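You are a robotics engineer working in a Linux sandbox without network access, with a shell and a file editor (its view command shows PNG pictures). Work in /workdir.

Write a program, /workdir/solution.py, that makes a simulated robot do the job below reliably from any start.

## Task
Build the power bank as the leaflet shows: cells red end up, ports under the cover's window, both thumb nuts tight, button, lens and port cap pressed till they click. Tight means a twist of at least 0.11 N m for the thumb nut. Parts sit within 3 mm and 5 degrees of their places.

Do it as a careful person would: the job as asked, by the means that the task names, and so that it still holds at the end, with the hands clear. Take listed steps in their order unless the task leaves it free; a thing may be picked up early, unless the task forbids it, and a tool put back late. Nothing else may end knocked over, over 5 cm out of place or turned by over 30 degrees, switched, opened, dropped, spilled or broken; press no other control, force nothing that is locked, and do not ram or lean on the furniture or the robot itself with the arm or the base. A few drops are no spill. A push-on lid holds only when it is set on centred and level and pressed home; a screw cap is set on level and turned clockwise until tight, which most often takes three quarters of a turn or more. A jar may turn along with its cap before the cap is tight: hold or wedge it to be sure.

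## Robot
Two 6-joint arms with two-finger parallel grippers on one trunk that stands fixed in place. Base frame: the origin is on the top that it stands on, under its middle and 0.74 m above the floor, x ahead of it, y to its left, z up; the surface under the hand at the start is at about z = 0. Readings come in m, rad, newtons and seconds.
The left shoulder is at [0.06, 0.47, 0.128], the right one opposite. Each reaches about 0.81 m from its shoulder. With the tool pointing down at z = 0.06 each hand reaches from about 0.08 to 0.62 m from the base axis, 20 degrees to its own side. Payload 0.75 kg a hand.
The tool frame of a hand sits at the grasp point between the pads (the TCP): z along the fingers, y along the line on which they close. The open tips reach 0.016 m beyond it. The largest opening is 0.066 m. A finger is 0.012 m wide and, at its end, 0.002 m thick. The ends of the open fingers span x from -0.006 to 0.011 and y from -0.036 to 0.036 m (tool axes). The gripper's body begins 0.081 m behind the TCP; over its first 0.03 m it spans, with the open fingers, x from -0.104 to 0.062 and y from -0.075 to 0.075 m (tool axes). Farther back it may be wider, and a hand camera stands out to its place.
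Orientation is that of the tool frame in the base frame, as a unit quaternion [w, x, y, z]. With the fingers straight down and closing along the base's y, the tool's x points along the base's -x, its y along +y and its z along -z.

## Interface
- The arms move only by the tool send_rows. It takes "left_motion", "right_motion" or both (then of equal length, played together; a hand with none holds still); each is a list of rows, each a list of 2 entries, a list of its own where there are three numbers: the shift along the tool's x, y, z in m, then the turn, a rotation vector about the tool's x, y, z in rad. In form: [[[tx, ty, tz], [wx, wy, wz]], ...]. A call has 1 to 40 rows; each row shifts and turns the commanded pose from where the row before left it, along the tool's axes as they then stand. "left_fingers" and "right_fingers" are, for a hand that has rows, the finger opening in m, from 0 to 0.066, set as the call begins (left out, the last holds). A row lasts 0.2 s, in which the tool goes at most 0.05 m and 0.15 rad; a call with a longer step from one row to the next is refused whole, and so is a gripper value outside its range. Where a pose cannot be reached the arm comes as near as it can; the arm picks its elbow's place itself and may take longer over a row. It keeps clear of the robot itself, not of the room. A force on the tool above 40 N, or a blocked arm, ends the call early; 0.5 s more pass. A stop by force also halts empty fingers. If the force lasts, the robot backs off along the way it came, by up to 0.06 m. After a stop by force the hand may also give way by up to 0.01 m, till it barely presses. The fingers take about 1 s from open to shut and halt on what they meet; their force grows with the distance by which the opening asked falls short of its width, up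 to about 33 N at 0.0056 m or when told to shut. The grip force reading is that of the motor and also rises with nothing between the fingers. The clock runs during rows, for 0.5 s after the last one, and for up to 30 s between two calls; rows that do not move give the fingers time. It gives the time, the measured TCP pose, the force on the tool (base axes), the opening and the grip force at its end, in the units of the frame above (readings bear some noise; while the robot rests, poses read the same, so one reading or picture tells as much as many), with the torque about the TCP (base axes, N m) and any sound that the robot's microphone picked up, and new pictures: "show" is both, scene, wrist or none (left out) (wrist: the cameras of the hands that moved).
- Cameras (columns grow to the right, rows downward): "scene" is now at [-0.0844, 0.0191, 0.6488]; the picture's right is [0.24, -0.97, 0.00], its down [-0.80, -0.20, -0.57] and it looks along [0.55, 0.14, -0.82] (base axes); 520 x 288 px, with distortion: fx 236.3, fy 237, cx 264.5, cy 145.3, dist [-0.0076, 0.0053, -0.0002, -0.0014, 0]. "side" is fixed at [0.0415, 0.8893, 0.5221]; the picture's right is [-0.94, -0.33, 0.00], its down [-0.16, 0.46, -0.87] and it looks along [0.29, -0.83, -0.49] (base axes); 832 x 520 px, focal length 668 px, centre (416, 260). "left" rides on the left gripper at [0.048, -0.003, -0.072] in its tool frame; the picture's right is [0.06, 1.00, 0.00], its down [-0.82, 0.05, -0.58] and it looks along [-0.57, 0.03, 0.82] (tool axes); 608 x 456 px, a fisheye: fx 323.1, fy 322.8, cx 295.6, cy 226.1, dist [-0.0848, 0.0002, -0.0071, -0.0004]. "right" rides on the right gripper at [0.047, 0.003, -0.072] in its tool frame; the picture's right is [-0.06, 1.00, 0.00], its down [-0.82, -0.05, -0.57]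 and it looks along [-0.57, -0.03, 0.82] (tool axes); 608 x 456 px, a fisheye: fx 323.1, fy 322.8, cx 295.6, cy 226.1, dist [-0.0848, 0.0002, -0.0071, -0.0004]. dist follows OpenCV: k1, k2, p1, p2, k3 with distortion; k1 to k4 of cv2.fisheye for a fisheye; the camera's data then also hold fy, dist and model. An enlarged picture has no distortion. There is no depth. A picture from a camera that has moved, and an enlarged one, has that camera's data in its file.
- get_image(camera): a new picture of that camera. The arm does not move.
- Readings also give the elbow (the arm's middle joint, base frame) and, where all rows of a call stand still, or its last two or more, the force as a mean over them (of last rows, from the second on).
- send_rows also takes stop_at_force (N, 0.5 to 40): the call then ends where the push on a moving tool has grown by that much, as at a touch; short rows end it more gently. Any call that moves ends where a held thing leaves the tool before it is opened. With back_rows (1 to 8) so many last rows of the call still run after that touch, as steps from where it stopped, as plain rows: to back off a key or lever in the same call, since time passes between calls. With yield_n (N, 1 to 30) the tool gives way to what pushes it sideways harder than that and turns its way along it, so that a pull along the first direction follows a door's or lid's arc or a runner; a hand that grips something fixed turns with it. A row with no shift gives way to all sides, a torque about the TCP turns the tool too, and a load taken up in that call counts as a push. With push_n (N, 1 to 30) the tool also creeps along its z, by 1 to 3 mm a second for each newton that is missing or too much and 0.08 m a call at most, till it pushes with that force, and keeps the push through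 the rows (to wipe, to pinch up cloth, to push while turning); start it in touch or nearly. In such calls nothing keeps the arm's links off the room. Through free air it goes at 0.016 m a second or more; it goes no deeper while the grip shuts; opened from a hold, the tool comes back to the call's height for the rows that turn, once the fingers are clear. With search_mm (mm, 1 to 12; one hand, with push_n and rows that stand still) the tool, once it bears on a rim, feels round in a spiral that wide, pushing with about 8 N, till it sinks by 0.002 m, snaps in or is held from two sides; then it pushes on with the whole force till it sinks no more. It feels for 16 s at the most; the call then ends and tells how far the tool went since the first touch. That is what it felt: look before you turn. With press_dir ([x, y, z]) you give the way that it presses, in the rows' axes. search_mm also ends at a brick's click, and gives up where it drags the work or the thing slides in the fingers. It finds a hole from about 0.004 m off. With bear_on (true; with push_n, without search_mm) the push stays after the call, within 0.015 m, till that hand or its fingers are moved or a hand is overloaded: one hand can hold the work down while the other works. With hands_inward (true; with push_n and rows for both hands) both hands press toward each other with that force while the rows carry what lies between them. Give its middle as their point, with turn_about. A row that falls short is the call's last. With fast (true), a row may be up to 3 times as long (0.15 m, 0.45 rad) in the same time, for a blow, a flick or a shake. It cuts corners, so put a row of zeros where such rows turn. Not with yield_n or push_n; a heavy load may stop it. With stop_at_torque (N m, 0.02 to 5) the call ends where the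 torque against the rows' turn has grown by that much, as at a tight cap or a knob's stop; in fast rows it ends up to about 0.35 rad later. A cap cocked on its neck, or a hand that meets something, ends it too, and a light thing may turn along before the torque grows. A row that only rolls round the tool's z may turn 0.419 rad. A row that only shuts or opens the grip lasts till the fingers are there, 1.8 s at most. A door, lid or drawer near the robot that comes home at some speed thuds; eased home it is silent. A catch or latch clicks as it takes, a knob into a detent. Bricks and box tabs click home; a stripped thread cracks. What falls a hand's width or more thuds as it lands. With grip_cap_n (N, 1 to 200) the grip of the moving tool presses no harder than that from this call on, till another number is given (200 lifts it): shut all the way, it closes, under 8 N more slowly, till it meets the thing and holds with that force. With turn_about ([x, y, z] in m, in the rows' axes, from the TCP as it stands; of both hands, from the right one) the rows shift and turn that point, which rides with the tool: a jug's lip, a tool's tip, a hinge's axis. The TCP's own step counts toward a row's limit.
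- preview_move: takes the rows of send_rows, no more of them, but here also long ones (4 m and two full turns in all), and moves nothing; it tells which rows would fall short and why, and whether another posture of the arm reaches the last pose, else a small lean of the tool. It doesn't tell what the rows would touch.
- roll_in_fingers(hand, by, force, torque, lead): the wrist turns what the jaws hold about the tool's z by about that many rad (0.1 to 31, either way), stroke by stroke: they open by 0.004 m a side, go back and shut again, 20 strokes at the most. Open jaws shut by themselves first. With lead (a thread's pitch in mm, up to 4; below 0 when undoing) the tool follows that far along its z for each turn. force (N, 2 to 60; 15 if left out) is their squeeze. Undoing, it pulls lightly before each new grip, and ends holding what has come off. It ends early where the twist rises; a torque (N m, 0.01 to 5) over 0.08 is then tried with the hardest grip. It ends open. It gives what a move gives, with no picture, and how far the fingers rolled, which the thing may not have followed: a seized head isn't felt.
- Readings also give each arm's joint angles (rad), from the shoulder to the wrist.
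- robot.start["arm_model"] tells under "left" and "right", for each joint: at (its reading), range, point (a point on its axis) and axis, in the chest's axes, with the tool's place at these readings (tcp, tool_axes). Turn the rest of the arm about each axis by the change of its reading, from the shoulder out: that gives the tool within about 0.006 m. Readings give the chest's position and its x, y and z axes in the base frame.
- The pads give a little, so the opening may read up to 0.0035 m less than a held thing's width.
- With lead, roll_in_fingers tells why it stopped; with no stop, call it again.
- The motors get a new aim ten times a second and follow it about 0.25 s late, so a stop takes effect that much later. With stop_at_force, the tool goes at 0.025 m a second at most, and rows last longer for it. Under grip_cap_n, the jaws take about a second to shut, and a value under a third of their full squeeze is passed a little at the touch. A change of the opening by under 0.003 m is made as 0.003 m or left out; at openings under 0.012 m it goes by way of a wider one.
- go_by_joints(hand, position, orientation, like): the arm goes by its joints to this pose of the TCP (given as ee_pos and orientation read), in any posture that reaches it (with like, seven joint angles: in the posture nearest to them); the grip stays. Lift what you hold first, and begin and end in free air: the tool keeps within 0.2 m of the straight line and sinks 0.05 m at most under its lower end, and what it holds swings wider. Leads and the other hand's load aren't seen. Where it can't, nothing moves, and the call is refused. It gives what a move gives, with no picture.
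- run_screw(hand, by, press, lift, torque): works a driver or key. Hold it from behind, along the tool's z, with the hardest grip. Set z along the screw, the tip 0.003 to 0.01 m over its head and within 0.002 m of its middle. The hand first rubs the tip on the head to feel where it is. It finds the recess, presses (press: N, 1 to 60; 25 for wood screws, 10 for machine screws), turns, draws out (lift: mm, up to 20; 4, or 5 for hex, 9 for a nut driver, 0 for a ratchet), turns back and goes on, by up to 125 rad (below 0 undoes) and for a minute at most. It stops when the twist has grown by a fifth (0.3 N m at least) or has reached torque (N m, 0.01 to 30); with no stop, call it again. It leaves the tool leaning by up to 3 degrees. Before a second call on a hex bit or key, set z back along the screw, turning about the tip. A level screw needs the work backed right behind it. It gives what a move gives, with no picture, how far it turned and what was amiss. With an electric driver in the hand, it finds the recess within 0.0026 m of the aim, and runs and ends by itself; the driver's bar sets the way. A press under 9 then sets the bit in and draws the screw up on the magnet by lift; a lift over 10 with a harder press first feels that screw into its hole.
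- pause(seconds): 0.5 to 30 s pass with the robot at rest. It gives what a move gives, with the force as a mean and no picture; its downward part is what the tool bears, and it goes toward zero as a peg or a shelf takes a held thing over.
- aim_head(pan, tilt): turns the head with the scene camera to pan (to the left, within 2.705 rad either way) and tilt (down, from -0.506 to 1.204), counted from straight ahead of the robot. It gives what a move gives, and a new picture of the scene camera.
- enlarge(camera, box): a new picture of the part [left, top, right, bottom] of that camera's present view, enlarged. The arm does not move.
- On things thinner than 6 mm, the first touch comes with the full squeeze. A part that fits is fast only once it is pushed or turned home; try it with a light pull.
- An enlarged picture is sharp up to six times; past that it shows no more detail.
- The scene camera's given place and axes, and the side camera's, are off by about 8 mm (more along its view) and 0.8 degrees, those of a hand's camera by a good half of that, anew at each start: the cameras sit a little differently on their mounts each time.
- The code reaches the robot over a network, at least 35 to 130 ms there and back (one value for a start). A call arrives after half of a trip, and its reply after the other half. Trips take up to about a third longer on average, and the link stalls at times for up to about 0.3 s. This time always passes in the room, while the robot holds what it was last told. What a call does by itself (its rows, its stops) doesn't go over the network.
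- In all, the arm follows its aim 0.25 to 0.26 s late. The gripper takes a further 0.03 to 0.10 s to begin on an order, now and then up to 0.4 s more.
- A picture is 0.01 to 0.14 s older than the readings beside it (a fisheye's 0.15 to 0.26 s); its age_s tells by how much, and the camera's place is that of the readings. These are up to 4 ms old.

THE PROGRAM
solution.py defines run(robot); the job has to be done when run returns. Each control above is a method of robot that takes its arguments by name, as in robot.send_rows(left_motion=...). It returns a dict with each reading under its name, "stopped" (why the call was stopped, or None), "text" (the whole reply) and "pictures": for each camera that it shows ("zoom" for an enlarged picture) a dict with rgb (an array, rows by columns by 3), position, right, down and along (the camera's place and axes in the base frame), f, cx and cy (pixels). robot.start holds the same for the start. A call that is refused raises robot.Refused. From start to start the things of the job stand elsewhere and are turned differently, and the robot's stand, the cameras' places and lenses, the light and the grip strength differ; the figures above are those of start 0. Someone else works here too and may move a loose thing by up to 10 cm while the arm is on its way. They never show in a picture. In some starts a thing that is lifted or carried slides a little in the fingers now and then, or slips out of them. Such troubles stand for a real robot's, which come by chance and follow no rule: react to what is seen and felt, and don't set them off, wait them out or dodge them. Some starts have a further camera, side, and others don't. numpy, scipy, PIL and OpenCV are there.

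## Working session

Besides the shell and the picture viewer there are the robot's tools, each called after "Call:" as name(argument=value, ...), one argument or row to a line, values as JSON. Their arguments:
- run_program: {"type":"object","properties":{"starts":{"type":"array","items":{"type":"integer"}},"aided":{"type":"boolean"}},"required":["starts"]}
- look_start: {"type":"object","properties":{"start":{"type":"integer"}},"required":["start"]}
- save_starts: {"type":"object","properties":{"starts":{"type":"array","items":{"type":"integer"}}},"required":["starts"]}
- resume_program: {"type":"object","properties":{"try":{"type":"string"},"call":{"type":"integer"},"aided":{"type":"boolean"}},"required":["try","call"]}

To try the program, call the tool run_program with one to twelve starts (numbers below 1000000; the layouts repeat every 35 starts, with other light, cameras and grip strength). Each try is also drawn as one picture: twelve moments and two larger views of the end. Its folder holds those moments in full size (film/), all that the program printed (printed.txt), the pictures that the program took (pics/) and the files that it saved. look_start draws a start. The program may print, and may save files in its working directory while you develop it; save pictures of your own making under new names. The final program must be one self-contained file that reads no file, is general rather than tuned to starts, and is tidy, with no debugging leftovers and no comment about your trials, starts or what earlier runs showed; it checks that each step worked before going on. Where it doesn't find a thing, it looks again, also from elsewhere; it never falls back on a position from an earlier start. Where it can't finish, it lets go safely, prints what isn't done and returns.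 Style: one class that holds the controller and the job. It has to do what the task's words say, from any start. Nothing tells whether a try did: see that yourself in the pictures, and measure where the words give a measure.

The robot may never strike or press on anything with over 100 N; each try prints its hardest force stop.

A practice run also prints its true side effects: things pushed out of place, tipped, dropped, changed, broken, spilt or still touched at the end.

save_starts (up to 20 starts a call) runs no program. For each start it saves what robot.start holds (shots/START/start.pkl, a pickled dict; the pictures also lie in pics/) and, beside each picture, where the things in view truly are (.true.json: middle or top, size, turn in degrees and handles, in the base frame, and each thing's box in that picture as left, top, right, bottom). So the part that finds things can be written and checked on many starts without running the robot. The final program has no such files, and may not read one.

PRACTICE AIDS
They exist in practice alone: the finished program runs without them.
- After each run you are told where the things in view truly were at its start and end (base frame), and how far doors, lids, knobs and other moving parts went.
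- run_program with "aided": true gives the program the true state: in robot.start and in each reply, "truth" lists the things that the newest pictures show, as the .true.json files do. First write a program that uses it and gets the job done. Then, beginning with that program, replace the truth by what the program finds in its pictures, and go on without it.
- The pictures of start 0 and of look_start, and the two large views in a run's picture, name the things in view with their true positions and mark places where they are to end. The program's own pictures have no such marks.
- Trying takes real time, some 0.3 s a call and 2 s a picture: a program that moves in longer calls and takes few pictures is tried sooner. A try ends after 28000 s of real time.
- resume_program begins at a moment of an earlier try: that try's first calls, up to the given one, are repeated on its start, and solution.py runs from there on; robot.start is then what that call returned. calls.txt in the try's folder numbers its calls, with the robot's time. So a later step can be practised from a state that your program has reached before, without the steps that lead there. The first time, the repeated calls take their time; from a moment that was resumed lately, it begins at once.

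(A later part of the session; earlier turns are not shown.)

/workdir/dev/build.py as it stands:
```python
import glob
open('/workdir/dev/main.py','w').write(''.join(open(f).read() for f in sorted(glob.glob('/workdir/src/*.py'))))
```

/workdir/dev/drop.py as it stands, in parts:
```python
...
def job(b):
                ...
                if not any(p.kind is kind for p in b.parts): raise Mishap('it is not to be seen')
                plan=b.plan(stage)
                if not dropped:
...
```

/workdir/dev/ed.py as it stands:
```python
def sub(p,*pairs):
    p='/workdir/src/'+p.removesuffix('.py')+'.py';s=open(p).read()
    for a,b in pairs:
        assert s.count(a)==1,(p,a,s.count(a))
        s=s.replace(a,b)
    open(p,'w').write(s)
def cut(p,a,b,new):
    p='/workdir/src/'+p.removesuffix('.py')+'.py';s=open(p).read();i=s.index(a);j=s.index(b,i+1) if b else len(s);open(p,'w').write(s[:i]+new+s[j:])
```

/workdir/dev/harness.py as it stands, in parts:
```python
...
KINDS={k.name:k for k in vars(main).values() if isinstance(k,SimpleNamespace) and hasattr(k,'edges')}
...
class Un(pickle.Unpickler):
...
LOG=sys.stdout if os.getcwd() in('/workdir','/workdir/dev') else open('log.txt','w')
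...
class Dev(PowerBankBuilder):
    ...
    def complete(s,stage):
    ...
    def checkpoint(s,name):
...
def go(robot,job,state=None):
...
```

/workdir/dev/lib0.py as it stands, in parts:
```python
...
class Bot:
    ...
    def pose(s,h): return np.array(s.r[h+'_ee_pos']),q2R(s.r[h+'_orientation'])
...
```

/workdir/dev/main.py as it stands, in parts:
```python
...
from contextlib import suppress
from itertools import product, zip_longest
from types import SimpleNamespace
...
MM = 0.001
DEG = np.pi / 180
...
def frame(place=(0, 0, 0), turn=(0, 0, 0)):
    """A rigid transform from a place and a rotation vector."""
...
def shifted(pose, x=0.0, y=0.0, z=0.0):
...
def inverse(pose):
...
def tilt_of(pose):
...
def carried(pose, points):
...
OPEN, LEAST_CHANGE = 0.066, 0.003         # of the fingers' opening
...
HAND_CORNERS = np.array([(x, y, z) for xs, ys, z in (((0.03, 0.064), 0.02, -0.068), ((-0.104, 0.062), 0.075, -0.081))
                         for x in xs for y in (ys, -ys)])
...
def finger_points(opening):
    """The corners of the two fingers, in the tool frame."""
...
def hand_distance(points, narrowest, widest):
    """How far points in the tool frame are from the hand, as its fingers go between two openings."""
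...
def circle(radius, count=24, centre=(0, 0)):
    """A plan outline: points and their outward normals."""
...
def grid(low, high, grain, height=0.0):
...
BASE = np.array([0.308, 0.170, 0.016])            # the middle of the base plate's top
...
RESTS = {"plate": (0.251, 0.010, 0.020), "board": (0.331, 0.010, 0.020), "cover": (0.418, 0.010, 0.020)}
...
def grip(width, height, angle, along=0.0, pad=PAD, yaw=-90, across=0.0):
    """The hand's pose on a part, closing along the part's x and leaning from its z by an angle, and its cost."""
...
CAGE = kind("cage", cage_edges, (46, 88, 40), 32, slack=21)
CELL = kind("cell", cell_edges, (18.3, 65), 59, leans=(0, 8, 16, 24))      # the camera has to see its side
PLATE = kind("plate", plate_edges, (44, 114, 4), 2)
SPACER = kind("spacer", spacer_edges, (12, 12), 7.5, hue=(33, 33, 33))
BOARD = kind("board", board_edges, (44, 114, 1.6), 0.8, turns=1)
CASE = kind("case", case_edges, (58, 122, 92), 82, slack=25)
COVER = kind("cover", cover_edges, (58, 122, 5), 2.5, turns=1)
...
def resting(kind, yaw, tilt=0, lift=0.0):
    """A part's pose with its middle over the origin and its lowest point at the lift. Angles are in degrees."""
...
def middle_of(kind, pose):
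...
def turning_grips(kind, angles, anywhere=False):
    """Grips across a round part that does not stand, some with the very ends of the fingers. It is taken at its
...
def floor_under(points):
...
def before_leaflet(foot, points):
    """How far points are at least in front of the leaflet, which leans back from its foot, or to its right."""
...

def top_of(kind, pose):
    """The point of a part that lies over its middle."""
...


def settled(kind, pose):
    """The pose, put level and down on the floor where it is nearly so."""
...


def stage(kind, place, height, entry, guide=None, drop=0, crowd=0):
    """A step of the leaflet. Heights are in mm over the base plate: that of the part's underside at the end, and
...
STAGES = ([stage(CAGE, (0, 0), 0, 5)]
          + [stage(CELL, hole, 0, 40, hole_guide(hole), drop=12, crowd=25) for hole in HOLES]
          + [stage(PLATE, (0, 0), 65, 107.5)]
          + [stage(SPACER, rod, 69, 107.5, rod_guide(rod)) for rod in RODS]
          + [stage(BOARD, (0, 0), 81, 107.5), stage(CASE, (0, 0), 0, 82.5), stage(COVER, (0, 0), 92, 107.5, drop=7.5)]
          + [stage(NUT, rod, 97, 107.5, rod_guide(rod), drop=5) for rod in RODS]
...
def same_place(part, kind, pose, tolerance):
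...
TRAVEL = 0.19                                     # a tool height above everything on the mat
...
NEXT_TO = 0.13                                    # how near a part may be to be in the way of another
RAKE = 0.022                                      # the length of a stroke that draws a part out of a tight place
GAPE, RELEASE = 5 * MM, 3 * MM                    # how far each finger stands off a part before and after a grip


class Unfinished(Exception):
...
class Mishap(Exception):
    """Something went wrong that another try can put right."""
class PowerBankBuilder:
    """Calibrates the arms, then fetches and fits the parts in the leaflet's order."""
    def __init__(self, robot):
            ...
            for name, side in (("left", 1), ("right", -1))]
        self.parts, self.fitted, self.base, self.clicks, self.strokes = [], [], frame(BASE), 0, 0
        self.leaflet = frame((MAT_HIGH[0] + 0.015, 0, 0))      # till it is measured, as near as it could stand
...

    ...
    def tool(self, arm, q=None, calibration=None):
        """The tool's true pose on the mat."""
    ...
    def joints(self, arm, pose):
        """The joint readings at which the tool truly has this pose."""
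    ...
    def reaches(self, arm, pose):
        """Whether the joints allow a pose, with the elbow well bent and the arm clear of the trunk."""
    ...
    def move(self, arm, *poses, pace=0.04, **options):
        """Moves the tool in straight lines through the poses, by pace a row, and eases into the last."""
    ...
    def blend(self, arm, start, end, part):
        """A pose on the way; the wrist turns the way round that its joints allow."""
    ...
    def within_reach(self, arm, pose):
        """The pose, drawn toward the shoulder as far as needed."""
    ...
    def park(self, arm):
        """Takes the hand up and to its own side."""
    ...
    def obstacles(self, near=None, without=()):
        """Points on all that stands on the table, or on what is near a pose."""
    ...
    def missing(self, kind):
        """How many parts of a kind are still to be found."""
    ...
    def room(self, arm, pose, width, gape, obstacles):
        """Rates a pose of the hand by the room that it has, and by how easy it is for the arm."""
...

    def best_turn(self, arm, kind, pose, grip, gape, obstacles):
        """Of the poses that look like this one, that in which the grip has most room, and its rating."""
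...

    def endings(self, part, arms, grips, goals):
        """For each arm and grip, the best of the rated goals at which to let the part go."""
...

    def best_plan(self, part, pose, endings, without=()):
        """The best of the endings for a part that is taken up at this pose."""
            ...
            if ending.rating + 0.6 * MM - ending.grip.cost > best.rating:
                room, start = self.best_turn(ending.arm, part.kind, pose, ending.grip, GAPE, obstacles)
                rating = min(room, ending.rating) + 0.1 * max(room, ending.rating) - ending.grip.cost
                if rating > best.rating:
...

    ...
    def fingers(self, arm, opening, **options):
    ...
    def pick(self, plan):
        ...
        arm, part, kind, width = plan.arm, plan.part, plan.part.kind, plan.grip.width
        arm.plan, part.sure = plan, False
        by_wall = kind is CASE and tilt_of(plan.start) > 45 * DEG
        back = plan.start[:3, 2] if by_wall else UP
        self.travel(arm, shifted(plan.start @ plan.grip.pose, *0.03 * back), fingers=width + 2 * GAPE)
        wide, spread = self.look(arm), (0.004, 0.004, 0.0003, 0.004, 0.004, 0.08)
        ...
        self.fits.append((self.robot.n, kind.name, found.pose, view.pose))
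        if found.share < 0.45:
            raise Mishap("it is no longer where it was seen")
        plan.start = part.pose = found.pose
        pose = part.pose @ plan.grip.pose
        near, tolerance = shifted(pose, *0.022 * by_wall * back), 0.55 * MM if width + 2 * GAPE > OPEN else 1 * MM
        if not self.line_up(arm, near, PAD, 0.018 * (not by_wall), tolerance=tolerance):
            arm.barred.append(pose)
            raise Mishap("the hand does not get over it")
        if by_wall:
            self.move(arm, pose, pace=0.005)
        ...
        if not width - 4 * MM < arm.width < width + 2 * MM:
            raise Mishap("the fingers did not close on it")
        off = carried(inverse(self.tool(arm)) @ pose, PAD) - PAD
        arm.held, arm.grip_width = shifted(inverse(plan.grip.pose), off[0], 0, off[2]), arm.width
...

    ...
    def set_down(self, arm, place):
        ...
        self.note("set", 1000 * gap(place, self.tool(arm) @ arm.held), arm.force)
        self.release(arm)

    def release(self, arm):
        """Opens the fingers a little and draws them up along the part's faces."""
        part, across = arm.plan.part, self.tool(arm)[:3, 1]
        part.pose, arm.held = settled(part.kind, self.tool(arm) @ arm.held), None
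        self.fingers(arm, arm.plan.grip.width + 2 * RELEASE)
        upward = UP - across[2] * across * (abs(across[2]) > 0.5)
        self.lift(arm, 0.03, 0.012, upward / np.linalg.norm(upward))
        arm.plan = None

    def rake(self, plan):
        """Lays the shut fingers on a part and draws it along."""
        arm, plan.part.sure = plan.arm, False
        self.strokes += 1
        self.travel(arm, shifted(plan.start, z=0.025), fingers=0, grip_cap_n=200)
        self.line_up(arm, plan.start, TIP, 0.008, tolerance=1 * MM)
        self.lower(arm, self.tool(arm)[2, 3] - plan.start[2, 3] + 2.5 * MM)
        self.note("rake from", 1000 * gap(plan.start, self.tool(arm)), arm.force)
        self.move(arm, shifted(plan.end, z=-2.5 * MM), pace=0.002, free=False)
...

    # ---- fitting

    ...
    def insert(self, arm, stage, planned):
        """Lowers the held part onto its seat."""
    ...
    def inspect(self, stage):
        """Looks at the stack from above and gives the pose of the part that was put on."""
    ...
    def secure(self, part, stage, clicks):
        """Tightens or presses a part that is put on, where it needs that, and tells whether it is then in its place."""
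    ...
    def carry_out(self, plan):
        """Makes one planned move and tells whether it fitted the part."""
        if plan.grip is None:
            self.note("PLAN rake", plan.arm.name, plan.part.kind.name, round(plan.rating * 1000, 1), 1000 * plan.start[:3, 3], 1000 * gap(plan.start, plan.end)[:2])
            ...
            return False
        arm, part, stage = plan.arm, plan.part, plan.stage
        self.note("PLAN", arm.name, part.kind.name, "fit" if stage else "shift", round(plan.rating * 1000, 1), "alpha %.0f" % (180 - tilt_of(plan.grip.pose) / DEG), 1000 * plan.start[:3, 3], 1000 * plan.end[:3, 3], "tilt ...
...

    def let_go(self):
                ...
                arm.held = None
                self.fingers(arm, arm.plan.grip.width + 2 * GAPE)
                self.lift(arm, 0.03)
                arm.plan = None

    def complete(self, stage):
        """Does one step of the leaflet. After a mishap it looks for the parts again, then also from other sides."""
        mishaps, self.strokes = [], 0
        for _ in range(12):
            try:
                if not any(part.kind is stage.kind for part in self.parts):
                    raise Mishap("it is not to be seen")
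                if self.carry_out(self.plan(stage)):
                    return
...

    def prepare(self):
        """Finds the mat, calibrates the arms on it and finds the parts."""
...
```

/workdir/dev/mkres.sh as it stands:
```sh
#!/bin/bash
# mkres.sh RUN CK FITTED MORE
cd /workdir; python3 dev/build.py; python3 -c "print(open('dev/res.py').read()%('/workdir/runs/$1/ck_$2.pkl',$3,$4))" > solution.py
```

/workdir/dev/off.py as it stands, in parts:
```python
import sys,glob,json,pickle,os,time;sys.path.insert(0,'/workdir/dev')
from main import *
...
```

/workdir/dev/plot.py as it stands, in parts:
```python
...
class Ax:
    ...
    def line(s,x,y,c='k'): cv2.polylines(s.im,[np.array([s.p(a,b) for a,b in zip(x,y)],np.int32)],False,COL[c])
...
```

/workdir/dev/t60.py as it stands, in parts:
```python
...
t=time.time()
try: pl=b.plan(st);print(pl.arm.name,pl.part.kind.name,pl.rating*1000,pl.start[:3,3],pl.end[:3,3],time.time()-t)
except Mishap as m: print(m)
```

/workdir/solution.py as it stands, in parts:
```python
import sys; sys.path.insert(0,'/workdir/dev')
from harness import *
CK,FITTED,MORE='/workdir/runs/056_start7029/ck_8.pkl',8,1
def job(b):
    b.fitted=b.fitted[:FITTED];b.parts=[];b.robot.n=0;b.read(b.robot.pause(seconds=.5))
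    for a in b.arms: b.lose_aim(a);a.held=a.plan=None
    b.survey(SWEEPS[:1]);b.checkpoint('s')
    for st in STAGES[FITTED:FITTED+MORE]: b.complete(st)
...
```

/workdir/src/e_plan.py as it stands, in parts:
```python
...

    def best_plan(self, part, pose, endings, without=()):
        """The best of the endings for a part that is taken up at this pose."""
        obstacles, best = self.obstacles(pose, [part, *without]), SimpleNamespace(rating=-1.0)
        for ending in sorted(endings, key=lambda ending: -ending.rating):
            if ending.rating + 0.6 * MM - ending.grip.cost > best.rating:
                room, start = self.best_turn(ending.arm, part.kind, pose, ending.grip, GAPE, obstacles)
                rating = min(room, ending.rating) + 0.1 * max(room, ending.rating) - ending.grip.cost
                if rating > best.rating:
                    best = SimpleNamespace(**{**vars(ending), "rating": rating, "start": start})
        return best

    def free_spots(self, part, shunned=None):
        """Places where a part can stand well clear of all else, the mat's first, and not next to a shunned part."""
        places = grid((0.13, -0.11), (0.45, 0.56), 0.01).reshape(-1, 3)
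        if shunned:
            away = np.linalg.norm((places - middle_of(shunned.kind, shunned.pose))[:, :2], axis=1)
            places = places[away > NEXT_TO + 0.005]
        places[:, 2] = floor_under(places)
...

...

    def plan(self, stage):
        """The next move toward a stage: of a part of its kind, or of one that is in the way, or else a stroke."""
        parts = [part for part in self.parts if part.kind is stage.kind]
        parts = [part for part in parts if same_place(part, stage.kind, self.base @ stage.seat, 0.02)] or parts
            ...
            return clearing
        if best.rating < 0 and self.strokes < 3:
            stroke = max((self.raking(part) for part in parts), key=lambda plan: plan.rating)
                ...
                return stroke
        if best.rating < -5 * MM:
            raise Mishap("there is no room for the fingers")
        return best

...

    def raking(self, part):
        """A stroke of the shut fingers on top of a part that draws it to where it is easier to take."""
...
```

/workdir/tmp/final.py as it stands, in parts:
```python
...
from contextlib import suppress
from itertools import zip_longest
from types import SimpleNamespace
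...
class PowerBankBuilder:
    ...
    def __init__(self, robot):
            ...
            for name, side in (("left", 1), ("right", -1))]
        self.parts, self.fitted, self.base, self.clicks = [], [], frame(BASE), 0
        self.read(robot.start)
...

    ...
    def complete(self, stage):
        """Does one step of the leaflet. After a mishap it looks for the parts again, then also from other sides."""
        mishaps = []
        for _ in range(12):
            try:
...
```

```bash
cd /workdir; grep -v "nudge\|^[0-9]* line" runs/063_start7029/log.txt | grep -v "identify \(port\|butt\|lens\|thum\|spac\)" | cut -c1-230 | head -42
```

```text
40 mat [-0.08 -0.09 -0.11 -0.11 -0.08 -0.04] 0.89
49 identify cell [509.   225.5    9.04] ['cell t90 y-3 z9 0.69 80', 'cell t90 y177 z9 0.56 12', 'cell t0 y180 z32 0.06 -153']
110 survey case 413 405 54 y-0 t0; cover 418 10 22 y0 t0; plate 251 10 22 y-0 t0; board 331 10 20 y-0 t0; cell 508 227 9 y-3 t90; port cap 370 177 16 y103 t0; button 471 -156 6 y4 t90; lens 385 128 14 y180 t0; thumb nut 288 -113 1
== s: call 110 clock 1381 cpu 16
110   level [np.float64(-999.6)]
110   level [np.float64(-31.5)]
110   level [np.float64(-16.1)]
110 PLAN rake left cell -12.8 [507.37 227.75  33.81] [-15.56  15.56]
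115 rake from [-0.11 -1.    0.29 -0.45 -3.19  0.87] [-8.1  6.1  3.5]
116 rake to [ 0.68  0.05 -2.67 -1.94 -6.1   1.89] [13.5 -7.1 -2.8]
155 mat [-0.08 -0.2  -0.02 -0.03 -0.22  0.07] 0.89
164 identify cell [510.5  225.5    9.04] ['cell t90 y-3 z9 0.80 108', 'cell t90 y178 z9 0.64 48', 'cell t0 y180 z32 0.08 -132']
164 survey case 413 405 54 y-0 t0; cover 418 10 22 y0 t0; plate 251 10 22 y-0 t0; board 331 10 20 y-0 t0; cell 509 227 9 y-3 t90; port cap 370 177 16 y103 t0; button 471 -156 6 y4 t90; lens 385 128 14 y180 t0; thumb nut 288 -113 1
164   level [np.float64(-999.6)]
164   level [np.float64(-31.5)]
164   level [np.float64(-16.2)]
164 PLAN rake left cell -12.9 [507.71 227.58  33.81] [-15.56  15.56]
169 rake from [  1.61  -0.43   0.21 -12.98  -1.05   9.32] [-7.4  3.4  4.3]
170 rake to [ 0.83  0.76 -1.4   1.3  -5.93 -5.17] [12.4 -7.2 -3.5]
209 mat [ 0.03  0.07 -0.09  0.06  0.06 -0.02] 0.85
218 identify cell [510.5  225.5    9.04] ['cell t90 y-3 z9 0.72 86', 'cell t90 y178 z9 0.58 20', 'cell t0 y180 z32 0.05 -141']
218 survey case 413 405 54 y-0 t0; cover 418 10 21 y0 t0; plate 251 10 21 y0 t0; board 331 10 19 y-0 t0; cell 509 227 9 y-3 t90; port cap 370 177 16 y103 t0; button 471 -156 6 y4 t90; lens 385 128 14 y180 t0; thumb nut 288 -113 14
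218   level [np.float64(-999.6)]
218   level [np.float64(-31.6)]
218   level [np.float64(-16.2)]
218 PLAN rake left cell -12.9 [507.85 227.67  33.81] [-15.56  15.56]
223 rake from [ 1.08  1.23  0.11 -2.15 -4.12 -1.1 ] [-10.2   6.3   4.7]
224 rake to [ 0.37  0.03 -1.47 -0.89 -4.3   1.23] [13.5 -7.5 -3.5]
263 mat [-0.08  0.01 -0.06 -0.09  0.02  0.03] 0.89
272 identify cell [510.5  225.5    9.04] ['cell t90 y-3 z9 0.70 80', 'cell t90 y178 z9 0.56 16', 'cell t0 y180 z32 0.06 -161']
272 survey case 413 405 54 y-0 t0; cover 418 10 22 y0 t0; plate 251 10 22 y-0 t0; board 331 10 20 y-0 t0; cell 509 227 9 y-3 t90; port cap 370 177 16 y103 t0; button 471 -156 6 y4 t90; lens 385 128 14 y180 t0; thumb nut 288 -113 1
272   level [np.float64(-999.6)]
272   level [np.float64(-32.0)]
272   level [np.float64(-16.4)]
272 MISHAP there is no room for the fingers
310 mat [ 0.02 -0.01 -0.01  0.04 -0.02  0.07] 0.89
310 survey case 413 405 54 y-0 t0; cover 418 10 22 y0 t0; plate 251 10 22 y-0 t0; board 331 10 20 y-0 t0; cell 509 227 9 y-3 t90; port cap 370 177 16 y103 t0; button 471 -156 6 y4 t90; lens 385 128 14 y180 t0; thumb nut 288 -113 1
310   level [np.float64(-999.6)]
310   level [np.float64(-31.8)]
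310   level [np.float64(-16.4)]
310 MISHAP there is no room for the fingers
392 mat [ 0.16 -0.19  0.08 -0.22 -0.02  0.19] 0.88
```

```bash
cd /workdir; cat > dev/t87.py <<'EOF'
from off import *
n,d=Un(open(f'/workdir/runs/{sys.argv[1]}/ck_{sys.argv[2]}.pkl','rb')).load();b=PowerBankBuilder.__new__(PowerBankBuilder);b.__dict__.update(d);b.note=print
kind=[k for k in KINDS.values() if k.name.startswith(sys.argv[3])][0];p=[p for p in b.parts if p.kind is kind][0];print(1000*b.leaflet[:3,3],1000*middle_of(kind,p.pose))
ob=b.obstacles(p.pose,[p]);out=[]
for a in b.arms:
 for g in turning_grips(kind,(30,45,60,75,90),True):
  for each in p.pose@p.kind.alike:
    T=each@g.pose
    if abs(each[2,0])<.55 and T[2,2]<-.4 and b.reaches(a,T):
        q=b.joints(a,T)+a.calibration[:6];w=g.width+2*GAPE;c=carried(T,np.vstack([*finger_points(w),HAND_CORNERS]));lf=before_leaflet(b.leaflet,c)
        out.append((1000*b.room(a,T,g.width,GAPE,ob),np.arcsin(each[2,0])/DEG,180-tilt_of(T)/DEG,1000*(c[:,2]-floor_under(c)).min(),1000*lf[:24].min(),1000*lf[24:].min(),1000*hand_distance(carried(inverse(T),ob),g.width,w).min(),*q))
print('room roll lean floor leafF leafB hand q')
for roll in(0,15,30):
  for o in [o for o in sorted(out)[::-1] if abs(abs(o[1])-roll)<7][:3]: print(np.array(o))
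EOF
cd dev; python3 t87.py 063_start7029 s cell
```

```text
[520.18 150.     0.02] [508.41 226.71   9.04]
room roll lean floor leafF leafB hand q
[-15.44   0.     0.     6.04  -0.55 -15.28  10.63   0.56   0.7    1.19  -0.     1.25  -1.06]
[-15.69   0.     0.     6.04  -0.79 -15.52  11.13   0.54   0.68   1.23  -0.     1.23  -1.08]
[-15.93   0.     0.     6.04  -1.03 -15.76  11.63   0.52   0.66   1.27  -0.     1.21  -1.1 ]
[ 0.63 15.   15.    1.75  1.25 14.64  7.5   0.62  0.56  1.48 -0.18  0.89 -0.91]
[  0.43 -15.    15.     1.75   1.25  13.77   7.5    0.61   0.55   1.5   -0.18   0.88   2.23]
[ 0.39 15.   15.    1.75  1.01 14.4   7.93  0.59  0.53  1.52 -0.18  0.87 -0.93]
[-7.38 30.   30.   -2.04  3.77 44.57  2.31  0.68  0.47  1.72 -0.56  0.59 -0.53]
[-7.42 30.   30.   -2.04  3.53 44.33  2.69  0.66  0.45  1.75 -0.56  0.57 -0.55]
[-7.45 30.   30.   -2.04  3.29 44.09  3.02  0.63  0.43  1.78 -0.56  0.55 -0.57]
```

```bash
cd /workdir; cat > /tmp/e5.py <<'EOF'
import sys;sys.path.insert(0,'/workdir/dev')
from ed import *
cut('e_plan',"    def best_turn(","    def endings(",'''    def best_turn(self, arm, kind, pose, grip, gape, obstacles, askew=False):
        """Of the poses that look like this one, that in which the grip has most room, and its rating.
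        Askew allows one finger to be a little higher than the other on a round part."""
        turns = [(abs(each[2, 0]) * kind.round, each) for each in pose @ kind.alike]
        rated = [(self.room(arm, each @ grip.pose, grip.width, gape, obstacles) - 4 * MM * slant, each)
                 for slant, each in turns if slant < (0.3 if askew else 0.12)]
        return max(rated, key=lambda entry: entry[0], default=(-1.0, pose))

''')
sub('e_plan',
("""                room, start = self.best_turn(ending.arm, part.kind, pose, ending.grip, GAPE, obstacles)
""","""                room, start = self.best_turn(ending.arm, part.kind, pose, ending.grip, GAPE, obstacles, pose is part.pose)
"""))
EOF
python3 /tmp/e5.py; python3 dev/build.py; cat > dev/t88.py <<'EOF'
from off import *
# how well can parts be taken that have rolled or were pushed against something?
n,d=Un(open('/workdir/runs/063_start7029/ck_s.pkl','rb')).load();b=PowerBankBuilder.__new__(PowerBankBuilder);b.__dict__.update(d);b.note=lambda *w:None
kind=KINDS[sys.argv[1]];tilt=int(sys.argv[2]);N=int(sys.argv[3]);rng=np.random.default_rng(1)
b.parts=[p for p in b.parts if p.kind is not kind];ob=b.obstacles();tree=KDTree(ob)
solid=[(np.array([.308,.17]),(.04,.072)),(np.array([.413,.405]),(.029,.061)),(np.array([.525,-.209]),(.09,.04))]+[(np.array(r[:2]),(.029,.06)) for r in RESTS.values()]
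def put(x,y,yaw):
    p=shifted(resting(kind,yaw,tilt),x,y,floor_under(np.array([x,y,0.])));return p
def free(p):
    s=carried(p,kind.skin);m=middle_of(kind,p)
    o=ob[(ob[:,2]>s[:,2].min()+.001)&(np.linalg.norm(ob[:,:2]-m[:2],axis=1)<.06)]
    l=carried(inverse(p),o);inside=(np.hypot(l[:,0],l[:,1])<kind.half[0])&(l[:,2]>0)&(l[:,2]<kind.height)
    return not inside.any() and (carried(inverse(b.leaflet),s)@(-.88,0,.47)).min()>0 and not any(np.all(abs(m[:2]-c)<h) for c,h in solid)
res=[];floor=grid((.1,-.25),(.56,.6),.001);im=np.full((460,850,3),255,np.uint8)
for p in ob: cv2.circle(im,(int((.6-p[1])*1000),int((.56-p[0])*1000)),0,(150,150,150))
while len(res)<N:
    x,y,yaw=rng.uniform(.2,.48),(rng.uniform(.08,.48) if kind is CELL else rng.uniform(-.16,.25)),rng.uniform(0,360)
    p=put(x,y,yaw)
    if not free(p): continue
    way=p[:2,0].copy();hit=False
    for i in range(100):
        q=put(x+way[0]*.001,y+way[1]*.001,yaw)
        if not free(q): hit=True;break
        x+=way[0]*.001;y+=way[1]*.001;p=q
    if not hit: continue
    part=SimpleNamespace(kind=kind,pose=p,sure=True);b.parts.append(part)
    grips=kind.grips if tilt==0 else turning_grips(kind,(45,60,75,82,90,98,105,120,135,148),True)
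    e=b.best_plan(part,part.pose,[SimpleNamespace(arm=a,grip=g,rating=.004) for a in b.arms for g in grips]).rating*1000
    b.parts.pop();res.append((e,x*1000,y*1000,yaw))
    a,c=carried(p,[(0,0,0),(0,0,kind.height)]);f=lambda p:(int((.6-p[1])*1000),int((.56-p[0])*1000))
    cv2.line(im,f(a),f(c),(0,160,0) if e>0 else (0,200,255) if e>-2.5 else (255,0,255) if e>-5 else (0,0,255),2 if kind is CELL else 6)
res=np.array(res);print(kind.name,tilt,'>0 %.2f  >-2.5 %.2f  >-5 %.2f'%tuple((res[:,0]>t).mean() for t in(0,-2.5,-5)));print(res[res[:,0]<-5].round())
cv2.imwrite(f'/workdir/tmp/e_{kind.name[:4]}{tilt}.png',im)
EOF
cd dev; (python3 t88.py cell 90 120 > /tmp/o1 & python3 t88.py "thumb nut" 0 100 > /tmp/o2; python3 t88.py spacer 90 80 >/tmp/o3; wait); cat /tmp/o1 /tmp/o2 /tmp/o3; python3 -c "
import cv2,numpy as np
cv2.imwrite('/workdir/tmp/a.jpg',np.vstack([cv2.imread('/workdir/tmp/e_'+n+'.png') for n in('cell90','thum0','spac90')]))"
```

```text
cell 90 >0 0.82  >-2.5 0.88  >-5 0.93
[[ -6. 459. 367. 195.]
 [ -5. 443. 335. 106.]
 [ -6. 439. 333. 109.]
 [ -8. 477. 403. 353.]
 [ -7. 418. 331.  98.]
 [ -6. 458. 404. 166.]
 [ -7. 477. 415.   4.]
 [ -6. 477. 434. 360.]
 [ -6. 422. 327.  75.]]
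thumb nut 0 >0 0.77  >-2.5 0.98  >-5 1.00
[]
spacer 90 >0 0.45  >-2.5 0.60  >-5 0.91
[[  -5.  252.  -52.  145.]
 [  -6.  272.   70.  290.]
 [  -6.  305.   90.   71.]
 [  -5.  427.   76.  330.]
 [  -7.  452. -148.  109.]
 [  -5.  361.  -48.  144.]
 [  -5.  415.   77.  211.]]
```

```bash
cd /workdir; cat > /tmp/e6.py <<'EOF'
import sys;sys.path.insert(0,'/workdir/dev')
from ed import *
cut('e_plan',"    def raking(self, part):",None,"")
cut('e_plan',"        if best.rating < 0 and self.strokes < 3:","        if best.rating < -5 * MM:","")
cut('b_kit',"def top_of(kind, pose):","def settled(","")
cut('f_hand',"    def rake(self, plan):","    # ---- fitting","")
cut('f_hand',"        if plan.grip is None:","        arm, part, stage = plan.arm, plan.part, plan.stage","")
sub('a_geom',("from itertools import product, zip_longest","from itertools import zip_longest"))
sub('c_ctl',
("""RAKE = 0.022                                      # the length of a stroke that draws a part out of a tight place
""",""),
("""self.clicks, self.strokes = [], [], frame(BASE), 0, 0""","""self.clicks = [], [], frame(BASE), 0"""),
("""GAPE, RELEASE = 5 * MM, 3 * MM                    # how far each finger stands off a part before and after a grip
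""","""GAPE, RELEASE = 5 * MM, 3 * MM                    # how far each finger stands off a part before and after a grip
NARROW = 2.5 * MM                                 # and before a grip in a tight place
"""))
sub('f_hand',
("""        mishaps, self.strokes = [], 0
""","""        mishaps = []
"""),
("""0.03 * back), fingers=width + 2 * GAPE)""","""0.03 * back), fingers=opening)"""),
("""        arm.plan, part.sure = plan, False
""","""        arm.plan, part.sure, opening = plan, False, min(width + 2 * plan.gape, OPEN)
"""),
("""0.55 * MM if width + 2 * GAPE > OPEN else 1 * MM""","""0.55 * MM if opening < width + 2 * GAPE else 1 * MM"""),
("""            raise Mishap("the fingers did not close on it")
""","""            arm.barred.append(pose)
            raise Mishap("the fingers did not close on it")
"""),
("""                self.fingers(arm, arm.plan.grip.width + 2 * GAPE)
""","""                self.fingers(arm, arm.plan.grip.width + 2 * arm.plan.gape)
"""),
("""self.carry_out(self.plan(stage))""","""self.carry_out(self.plan(stage, len(mishaps)))"""))
sub('e_plan',
("""    def plan(self, stage):
        \"\"\"The next move toward a stage: of a part of its kind, or of one that is in the way, or else a stroke.\"\"\"
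""","""    def plan(self, stage, mishaps):
        \"\"\"The next move toward a stage: of a part of its kind, or of one that is in the way.
        After mishaps a closer squeeze has to do, in which a finger may have to wedge the part aside.\"\"\"
"""),
("""        if best.rating < -5 * MM:
""","""        if best.rating < -(5 + 2 * mishaps) * MM:
"""))
cut('e_plan',"    def best_plan(","    def free_spots(",'''    def best_plan(self, part, pose, endings, without=()):
        """The best of the endings for a part that is taken up at this pose. Where it lies now, it may be cramped."""
        obstacles, best, now = self.obstacles(pose, [part, *without]), SimpleNamespace(rating=-1.0), pose is part.pose
        for ending in sorted(endings, key=lambda ending: -ending.rating):
            for gape in (GAPE, NARROW)[:1 + now]:
                cost = ending.grip.cost + 0.4 * (GAPE - gape)
                if ending.rating + 0.6 * MM - cost < best.rating:
                    break
                room, start = self.best_turn(ending.arm, part.kind, pose, ending.grip, gape, obstacles, askew=now)
                rating = min(room, ending.rating) + 0.1 * max(room, ending.rating) - cost
                if rating > best.rating:
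                    best = SimpleNamespace(**{**vars(ending), "rating": rating, "start": start, "gape": gape})
                if not -0.02 < room < 0:
                    break
        return best

''')
EOF
python3 /tmp/e6.py; python3 dev/build.py; cd dev; sed -i 's/b.plan(st)/b.plan(st,0)/' t20.py t60.py; sed -i 's/b.plan(stage)/b.plan(stage,mishaps)/' drop.py; (python3 t88.py cell 90 120 > /tmp/o1 & python3 t88.py "thumb nut" 0 100 > /tmp/o2; python3 t88.py spacer 90 80 >/tmp/o3; wait); cat /tmp/o1 /tmp/o2 /tmp/o3; ./mkres.sh 056_start7029 8 8 1; tail -c 300 ../src/e_plan.py
```

```text
cell 90 >0 0.82  >-2.5 0.89  >-5 0.93
[[ -6. 459. 367. 195.]
 [ -5. 443. 335. 106.]
 [ -6. 439. 333. 109.]
 [ -8. 477. 403. 353.]
 [ -7. 418. 331.  98.]
 [ -6. 458. 404. 166.]
 [ -7. 477. 415.   4.]
 [ -6. 477. 434. 360.]
 [ -5. 422. 327.  75.]]
thumb nut 0 >0 0.77  >-2.5 0.98  >-5 1.00
[]
spacer 90 >0 0.45  >-2.5 0.60  >-5 0.91
[[  -5.  252.  -52.  145.]
 [  -6.  272.   70.  290.]
 [  -6.  305.   90.   71.]
 [  -5.  427.   76.  330.]
 [  -6.  452. -148.  109.]
 [  -5.  361.  -48.  144.]
 [  -5.  415.   77.  211.]]
 < self.ease(part, part.pose) + 0.3 * MM:
            return SimpleNamespace(rating=-1.0)
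        other = near[np.argmax(gains)]
        routes = list(self.routes(other, next(stage for stage in STAGES if stage.kind is other.kind), part))
        return self.best_plan(other, other.pose, routes[-1])
```

Call:
resume_program(
  try="055_start7029",
  call=853,
)

```text
start 7029: the program ran to its end; ended at 2024 s after 544 calls; force stops 0; side effects: none; picture: runs/064_start7029/film.png
truly, at the start (base frame, m): cell cage middle [0.448, 0.276, 0.028], turned 137.0 degrees; cell middle [0.237, 0.459, 0.041], turned 169.0 degrees; cell middle [0.248, 0.39, 0.041], turned -90.0 degrees; cell middle [0.248, 0.34, 0.041], turned -90.0 degrees; cell middle [0.248, 0.29, 0.041], turned -90.0 degrees; cell middle [0.3, 0.44, 0.041], turned -90.0 degrees; cell middle [0.3, 0.39, 0.041], turned -90.0 degrees; cell middle [0.3, 0.34, 0.041], turned -90.0 degrees; cell middle [0.336, 0.297, 0.041], turned 28.0 degrees; contact plate middle [0.251, 0.01, 0.022], turned -90.0 degrees; spacer middle [0.208, -0.15, 0.006], turned -158.0 degrees; spacer middle [0.199, -0.08, 0.006], turned 17.0 degrees; charger board middle [0.331, 0.01, 0.026], turned -90.0 degrees; orange case middle [0.413, 0.405, 0.054], turned -90.0 degrees; top cover middle [0.418, 0.01, 0.026], turned -90.0 degrees; thumb nut middle [0.288, -0.113, 0.015], turned 73.0 degrees
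truly, at the end (base frame, m): cell cage middle [0.307, 0.171, 0.036], turned -90.0 degrees; cell middle [0.297, 0.181, 0.049], turned -130.0 degrees; cell middle [0.318, 0.181, 0.049], turned -150.0 degrees; cell middle [0.297, 0.203, 0.049], turned -29.0 degrees; cell middle [0.318, 0.139, 0.049], turned -172.0 degrees; cell middle [0.297, 0.139, 0.049], turned -107.0 degrees; cell middle [0.318, 0.16, 0.049], turned -165.0 degrees; cell middle [0.297, 0.16, 0.049], turned -100.0 degrees; cell middle [0.318, 0.203, 0.049], turned 2.0 degrees; contact plate middle [0.251, 0.01, 0.022], turned -90.0 degrees; spacer middle [0.208, -0.15, 0.006], turned -158.0 degrees; spacer middle [0.199, -0.08, 0.006], turned 17.0 degrees; charger board middle [0.331, 0.01, 0.026], turned -90.0 degrees; orange case middle [0.413, 0.405, 0.054], turned -90.0 degrees; top cover middle [0.418, 0.01, 0.026], turned -90.0 degrees; thumb nut middle [0.288, -0.113, 0.015], turned 73.0 degrees
115 stage 8 MISHAP it is no longer where it was seen
cell: it is no longer where it was seen
168 stage 8 MISHAP it is no longer where it was seen
cell: it is no longer where it was seen
266 stage 8 MISHAP it is no longer where it was seen
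cell: it is no longer where it was seen
363 stage 8 MISHAP it is no longer where it was seen
cell: it is no longer where it was seen
fitted 9 cpu 141.6 clock 2024 calls 544
```

```bash
cd /workdir; grep -v "nudge\|^[0-9]* line" runs/064_start7029/log.txt | grep "PLAN\|measure\|held\|shut\|set\|at grip" | cut -c1-200 | head -24; cat dev/fv.py; cd dev; python3 fv.py 064_start7029 4 320 $(grep " measure" ../runs/064_start7029/log.txt | awk '{print $1-1, $1}' | sed -n '1p;2p;4p;5p')
```

```text
110 PLAN left cell shift 0.1 alpha 90 [509.76 259.19   9.04] [221.85 533.75   9.04] tilts 15 0
115 measure cell [-0.07 -0.84 -0.1   0.85 -0.04  7.09] 0.77 0.42
164 PLAN left cell shift 0.2 alpha 90 [509.46 259.07   9.04] [221.85 533.75   9.04] tilts 15 0
168 measure cell [ 0.21 -0.48 -0.11  1.76 -0.08  6.61] 0.78 0.4
262 PLAN left cell shift -0.2 alpha 90 [509.74 258.89   9.04] [221.85 533.75   9.04] tilts 15 0
266 measure cell [ 0.13 -0.66 -0.55  5.64 -0.24  8.93] 0.7 0.41
359 PLAN left cell shift -0.2 alpha 90 [509.73 259.31   9.04] [221.85 533.75   9.04] tilts 15 0
363 measure cell [-0.06 -0.77 -0.17  1.98 -0.09  6.28] 0.77 0.42
456 PLAN left cell shift -0.0 alpha 90 [509.59 259.21   9.04] [221.85 533.75   9.04] tilts 15 0
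460 measure cell [ 0.3  -0.54 -0.11  0.87 -0.04  5.09] 0.75 0.47
464 at grip [ -1.18   1.8   -3.1  -16.6   -0.8    9.28]
465 shut 0.0168 [ -0.88   0.79  -0.9  -11.64   2.05   9.58]
470 held cell [ 0.06  0.08 -0.18 -0.7   1.16  6.83] 0.91 from plan [ 0.04 -1.08 -0.76  1.31  6.84  0.  ]
474 set [-0.05  0.13  0.24  1.84 -5.11 -8.31] [-2.1 -2.3  3.4]
484 PLAN left cell shift 3.7 alpha 50 [221.4  534.15   9.04] [360. 300.   8.] tilts 40 50
488 measure cell [-0.44  0.22 -1.13 -1.58  2.78  2.03] 1.0 1.0
491 at grip [-0.39  0.66  0.7   2.32  1.4  -2.18]
492 shut 0.0169 [-0.44  0.64  0.65  2.61  1.21 -0.91]
499 held cell [ -0.14   0.35  -0.14  -5.66 -11.94   0.04] 1.0 from plan [-0.05  0.4  -0.05 10.91  7.45 -0.  ]
504 set [ 0.71 -0.48 -0.58 -3.65  1.7   6.95] [-7.8  7.3  4.3]
514 PLAN left cell fit 4.5 alpha 16 [361.3 299.2   8. ] [296.91 202.2   28.06] tilts 16 16
518 measure cell [ 0.32 -0.18 -0.15 -2.28 -3.37 -4.46] 0.96 0.92
521 at grip [-0.14  0.75 -0.55  0.58 -1.98 -1.67]
522 shut 0.0169 [0.16 0.79 0.04 0.62 0.65 0.09]
from off import *
# fv.py RUN cols width [w] n...  : overlays of recorded fits
r=Run(sys.argv[1]);ims=[];F={f[0]:f for f in r.fits};ns=[int(a) for a in sys.argv[4:]] or sorted(F)
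for n in ns:
    v=r.view(n,False);f=F.get(n) or F.get(n+1)
    im=draw(v,KINDS[f[1]].edges if f[1] in KINDS else STAGES[f[1]].guide if f[1]<20 else rod_edges,f[2],mask=True) if f else draw(v);cv2.putText(im,str(n),(3,32),0,1.1,(0,255,255),2);ims.append(im)
mont(ims,'/workdir/tmp/a.jpg',int(sys.argv[2]),int(sys.argv[3]))
```

View /workdir/tmp/a.jpg

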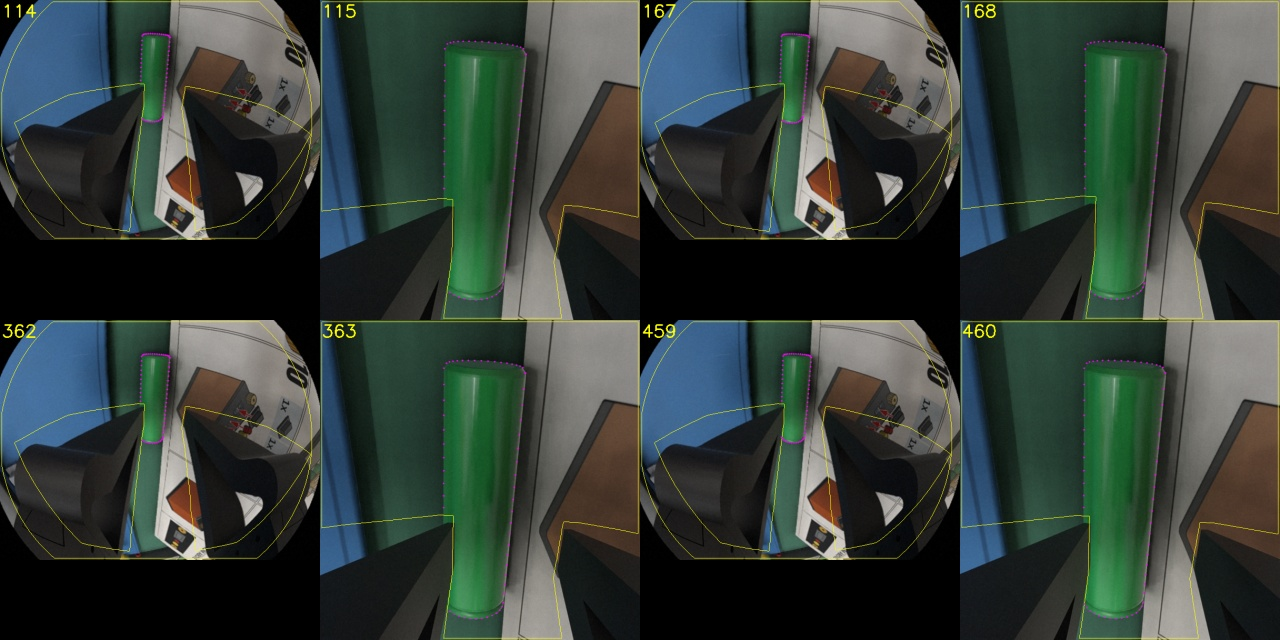

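```bash
cd /workdir; cat runs/04[4-9]_*/log.txt runs/05*/log.txt 2>/dev/null | grep " measure " | awk '{a=$(NF-1);b=$NF; if (b<0.62 || a<0.55) print $3, a, b}' | sort -k3 -n | tr '\n' ';'; echo; cat runs/04[4-9]_*/log.txt runs/05*/log.txt | grep -c " measure "; echo held; cat runs/04[4-9]_*/log.txt runs/05*/log.txt | grep " held " | sed 's/.*held \([a-z]*\).*\] \([0-9.]*\) from.*/\1 \2/' | awk '$2<0.65' | sort -k2 -n | tr '\n' ';'; echo; echo inspect;  cat runs/04[4-9]_*/log.txt runs/05*/log.txt | grep " inspect " | awk '$NF<0.56 {print $3,$NF}' | sort | uniq -c | tr '\n' ';'
```

```text
button 0.0 0.0;button 0.0 0.0;button 0.0 0.0;port 0.0 0.0;thumb 0.0 0.0;thumb 0.0 0.0;thumb 0.0 0.0;port 0.0 0.01;cage 0.08 0.07;spacer 0.1 0.08;button 0.67 0.48;port 0.6 0.57;thumb 0.82 0.58;cell 0.59 0.59;cell 0.72 0.61;
1273
held
case 0.42;
inspect
      1 board 0.4;      1 cell 0.54;      1 spacer 0.15;      1 spacer 0.21;
```

```bash
cd /workdir; cat > /tmp/e7.py <<'EOF'
import sys;sys.path.insert(0,'/workdir/dev')
from ed import *
sub('f_hand',
("""        if found.share < 0.45:
            raise Mishap("it is no longer where it was seen")
""","""        if max(rough.share, found.share) < 0.45:
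            raise Mishap("it is no longer where it was seen")
"""),
("""        self.release(arm)
        if not self.secure(part, stage, clicks):
            self.note("JAM: not in place")
            return False
        self.parts = [other for other in self.parts if other is not part]
        self.fitted.append(part)
        return True
""","""        self.release(arm)
        return self.accept(part, stage, clicks)

    def accept(self, part, stage, clicks):
        \"\"\"Counts a part as fitted if it can be secured in its place.\"\"\"
        if not self.secure(part, stage, clicks):
            self.note("JAM: not in place")
            return False
        self.parts = [other for other in self.parts if other is not part]
        self.fitted.append(part)
        return True

    def fell_into_place(self, stage):
        \"\"\"Looks for a missing part on its seat, and tells whether it could be fitted there.\"\"\"
        with suppress(Mishap):
            self.parts.append(SimpleNamespace(kind=stage.kind, pose=self.inspect(stage), sure=False))
            return self.accept(self.parts[-1], stage, self.clicks)
        return False
"""),
("""                if not any(part.kind is stage.kind for part in self.parts):
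""","""                if self.missing(stage.kind) and self.fell_into_place(stage):
                    return
                if not any(part.kind is stage.kind for part in self.parts):
"""))
EOF
python3 /tmp/e7.py; python3 dev/build.py; cat > dev/drop2.py <<'EOF'
import sys; sys.path.insert(0,'/workdir/dev')
from harness import *
import harness,random,zlib
class Dropper(Dev):
    due=False
    def travel(b,arm,pose,height=TRAVEL,**o):
        if arm.held is not None and b.due:
            b.due=False;rnd=b.rnd;kind=arm.plan.part.kind;T=b.tool(arm);f=rnd.choice([0,rnd.uniform(0,.85)]);b.park(b.left if arm is b.right else b.right)
            if f:
                top=lambda p:b.within_reach(arm,shifted(p,z=max(height-p[2,3],0)))
                mid=b.blend(arm,top(T),top(pose),f);b.move(arm,top(T),mid);nxt=b.blend(arm,top(T),top(pose),f+.1)
            else: nxt=b.within_reach(arm,shifted(T,rnd.uniform(-.005,.005),rnd.uniform(-.005,.005),.07))
            at=middle_of(kind,b.tool(arm)@arm.held);arm.held=None;b.move(arm,nxt,pace=.015,fingers=arm.plan.grip.width+.008)
            b.note('DROP',kind.name,f,1000*at);b.dropped=(kind,f,at);raise Mishap('dropped')
        return super().travel(arm,pose,height,**o)
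    def survey(b,sweeps):
        old=[p for p in b.parts if p.sure];super().survey(sweeps)
        if getattr(b,'dropped',None):
            kind,f,at=b.dropped;b.dropped=None;new=[p for p in b.parts if not any(p.kind is q.kind and same_place(q,p.kind,p.pose,.004) for q in old)]
            b.story+=' f%.1f>'%f+','.join('%s(%.0f %.0f %.0f t%.0f)'%(p.kind.name[:4],*1000*middle_of(p.kind,p.pose),tilt_of(p.pose)/DEG) for p in new);b.checkpoint('d%d'%len(b.fitted))
    def note(b,*w):
        print(b.robot.n,*w,file=LOG,flush=True)
        if w[0]=='MISHAP' and str(w[1])!='dropped': b.story+=' [%d %s]'%(b.robot.n,str(w[1])[-22:])
        if str(w[0]).startswith('JAM'): b.story+=' jam'
harness.Dev=Dropper
main.print=lambda *a:None
def job(b):
    b.story='';b.prepare();b.checkpoint('0');b.rnd=rnd=random.Random(zlib.crc32(b.robot.start['pictures']['scene']['rgb'].tobytes()));lost=0
    for i,st in enumerate(STAGES):
        b.due=rnd.random()<(.4 if st.kind is CELL else .35);b.story=''
        try: b.complete(st)
        except Unfinished as u:
            print(i,st.kind.name,b.story,'FAILED');lost+=1
            if st.kind in(CAGE,PLATE,SPACER,BOARD,CASE,COVER) or lost>1: break
            b.parts=[p for p in b.parts if p.kind is not st.kind or b.missing(st.kind)];b.fitted.append(SimpleNamespace(kind=st.kind,pose=b.base@st.seat,sure=True));continue
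        if b.story: print(i,st.kind.name,b.story)
    for a in b.arms: b.park(a)
def run(robot): go(robot,job)
EOF
cp dev/drop2.py solution.py
```

```text
(no output)
```

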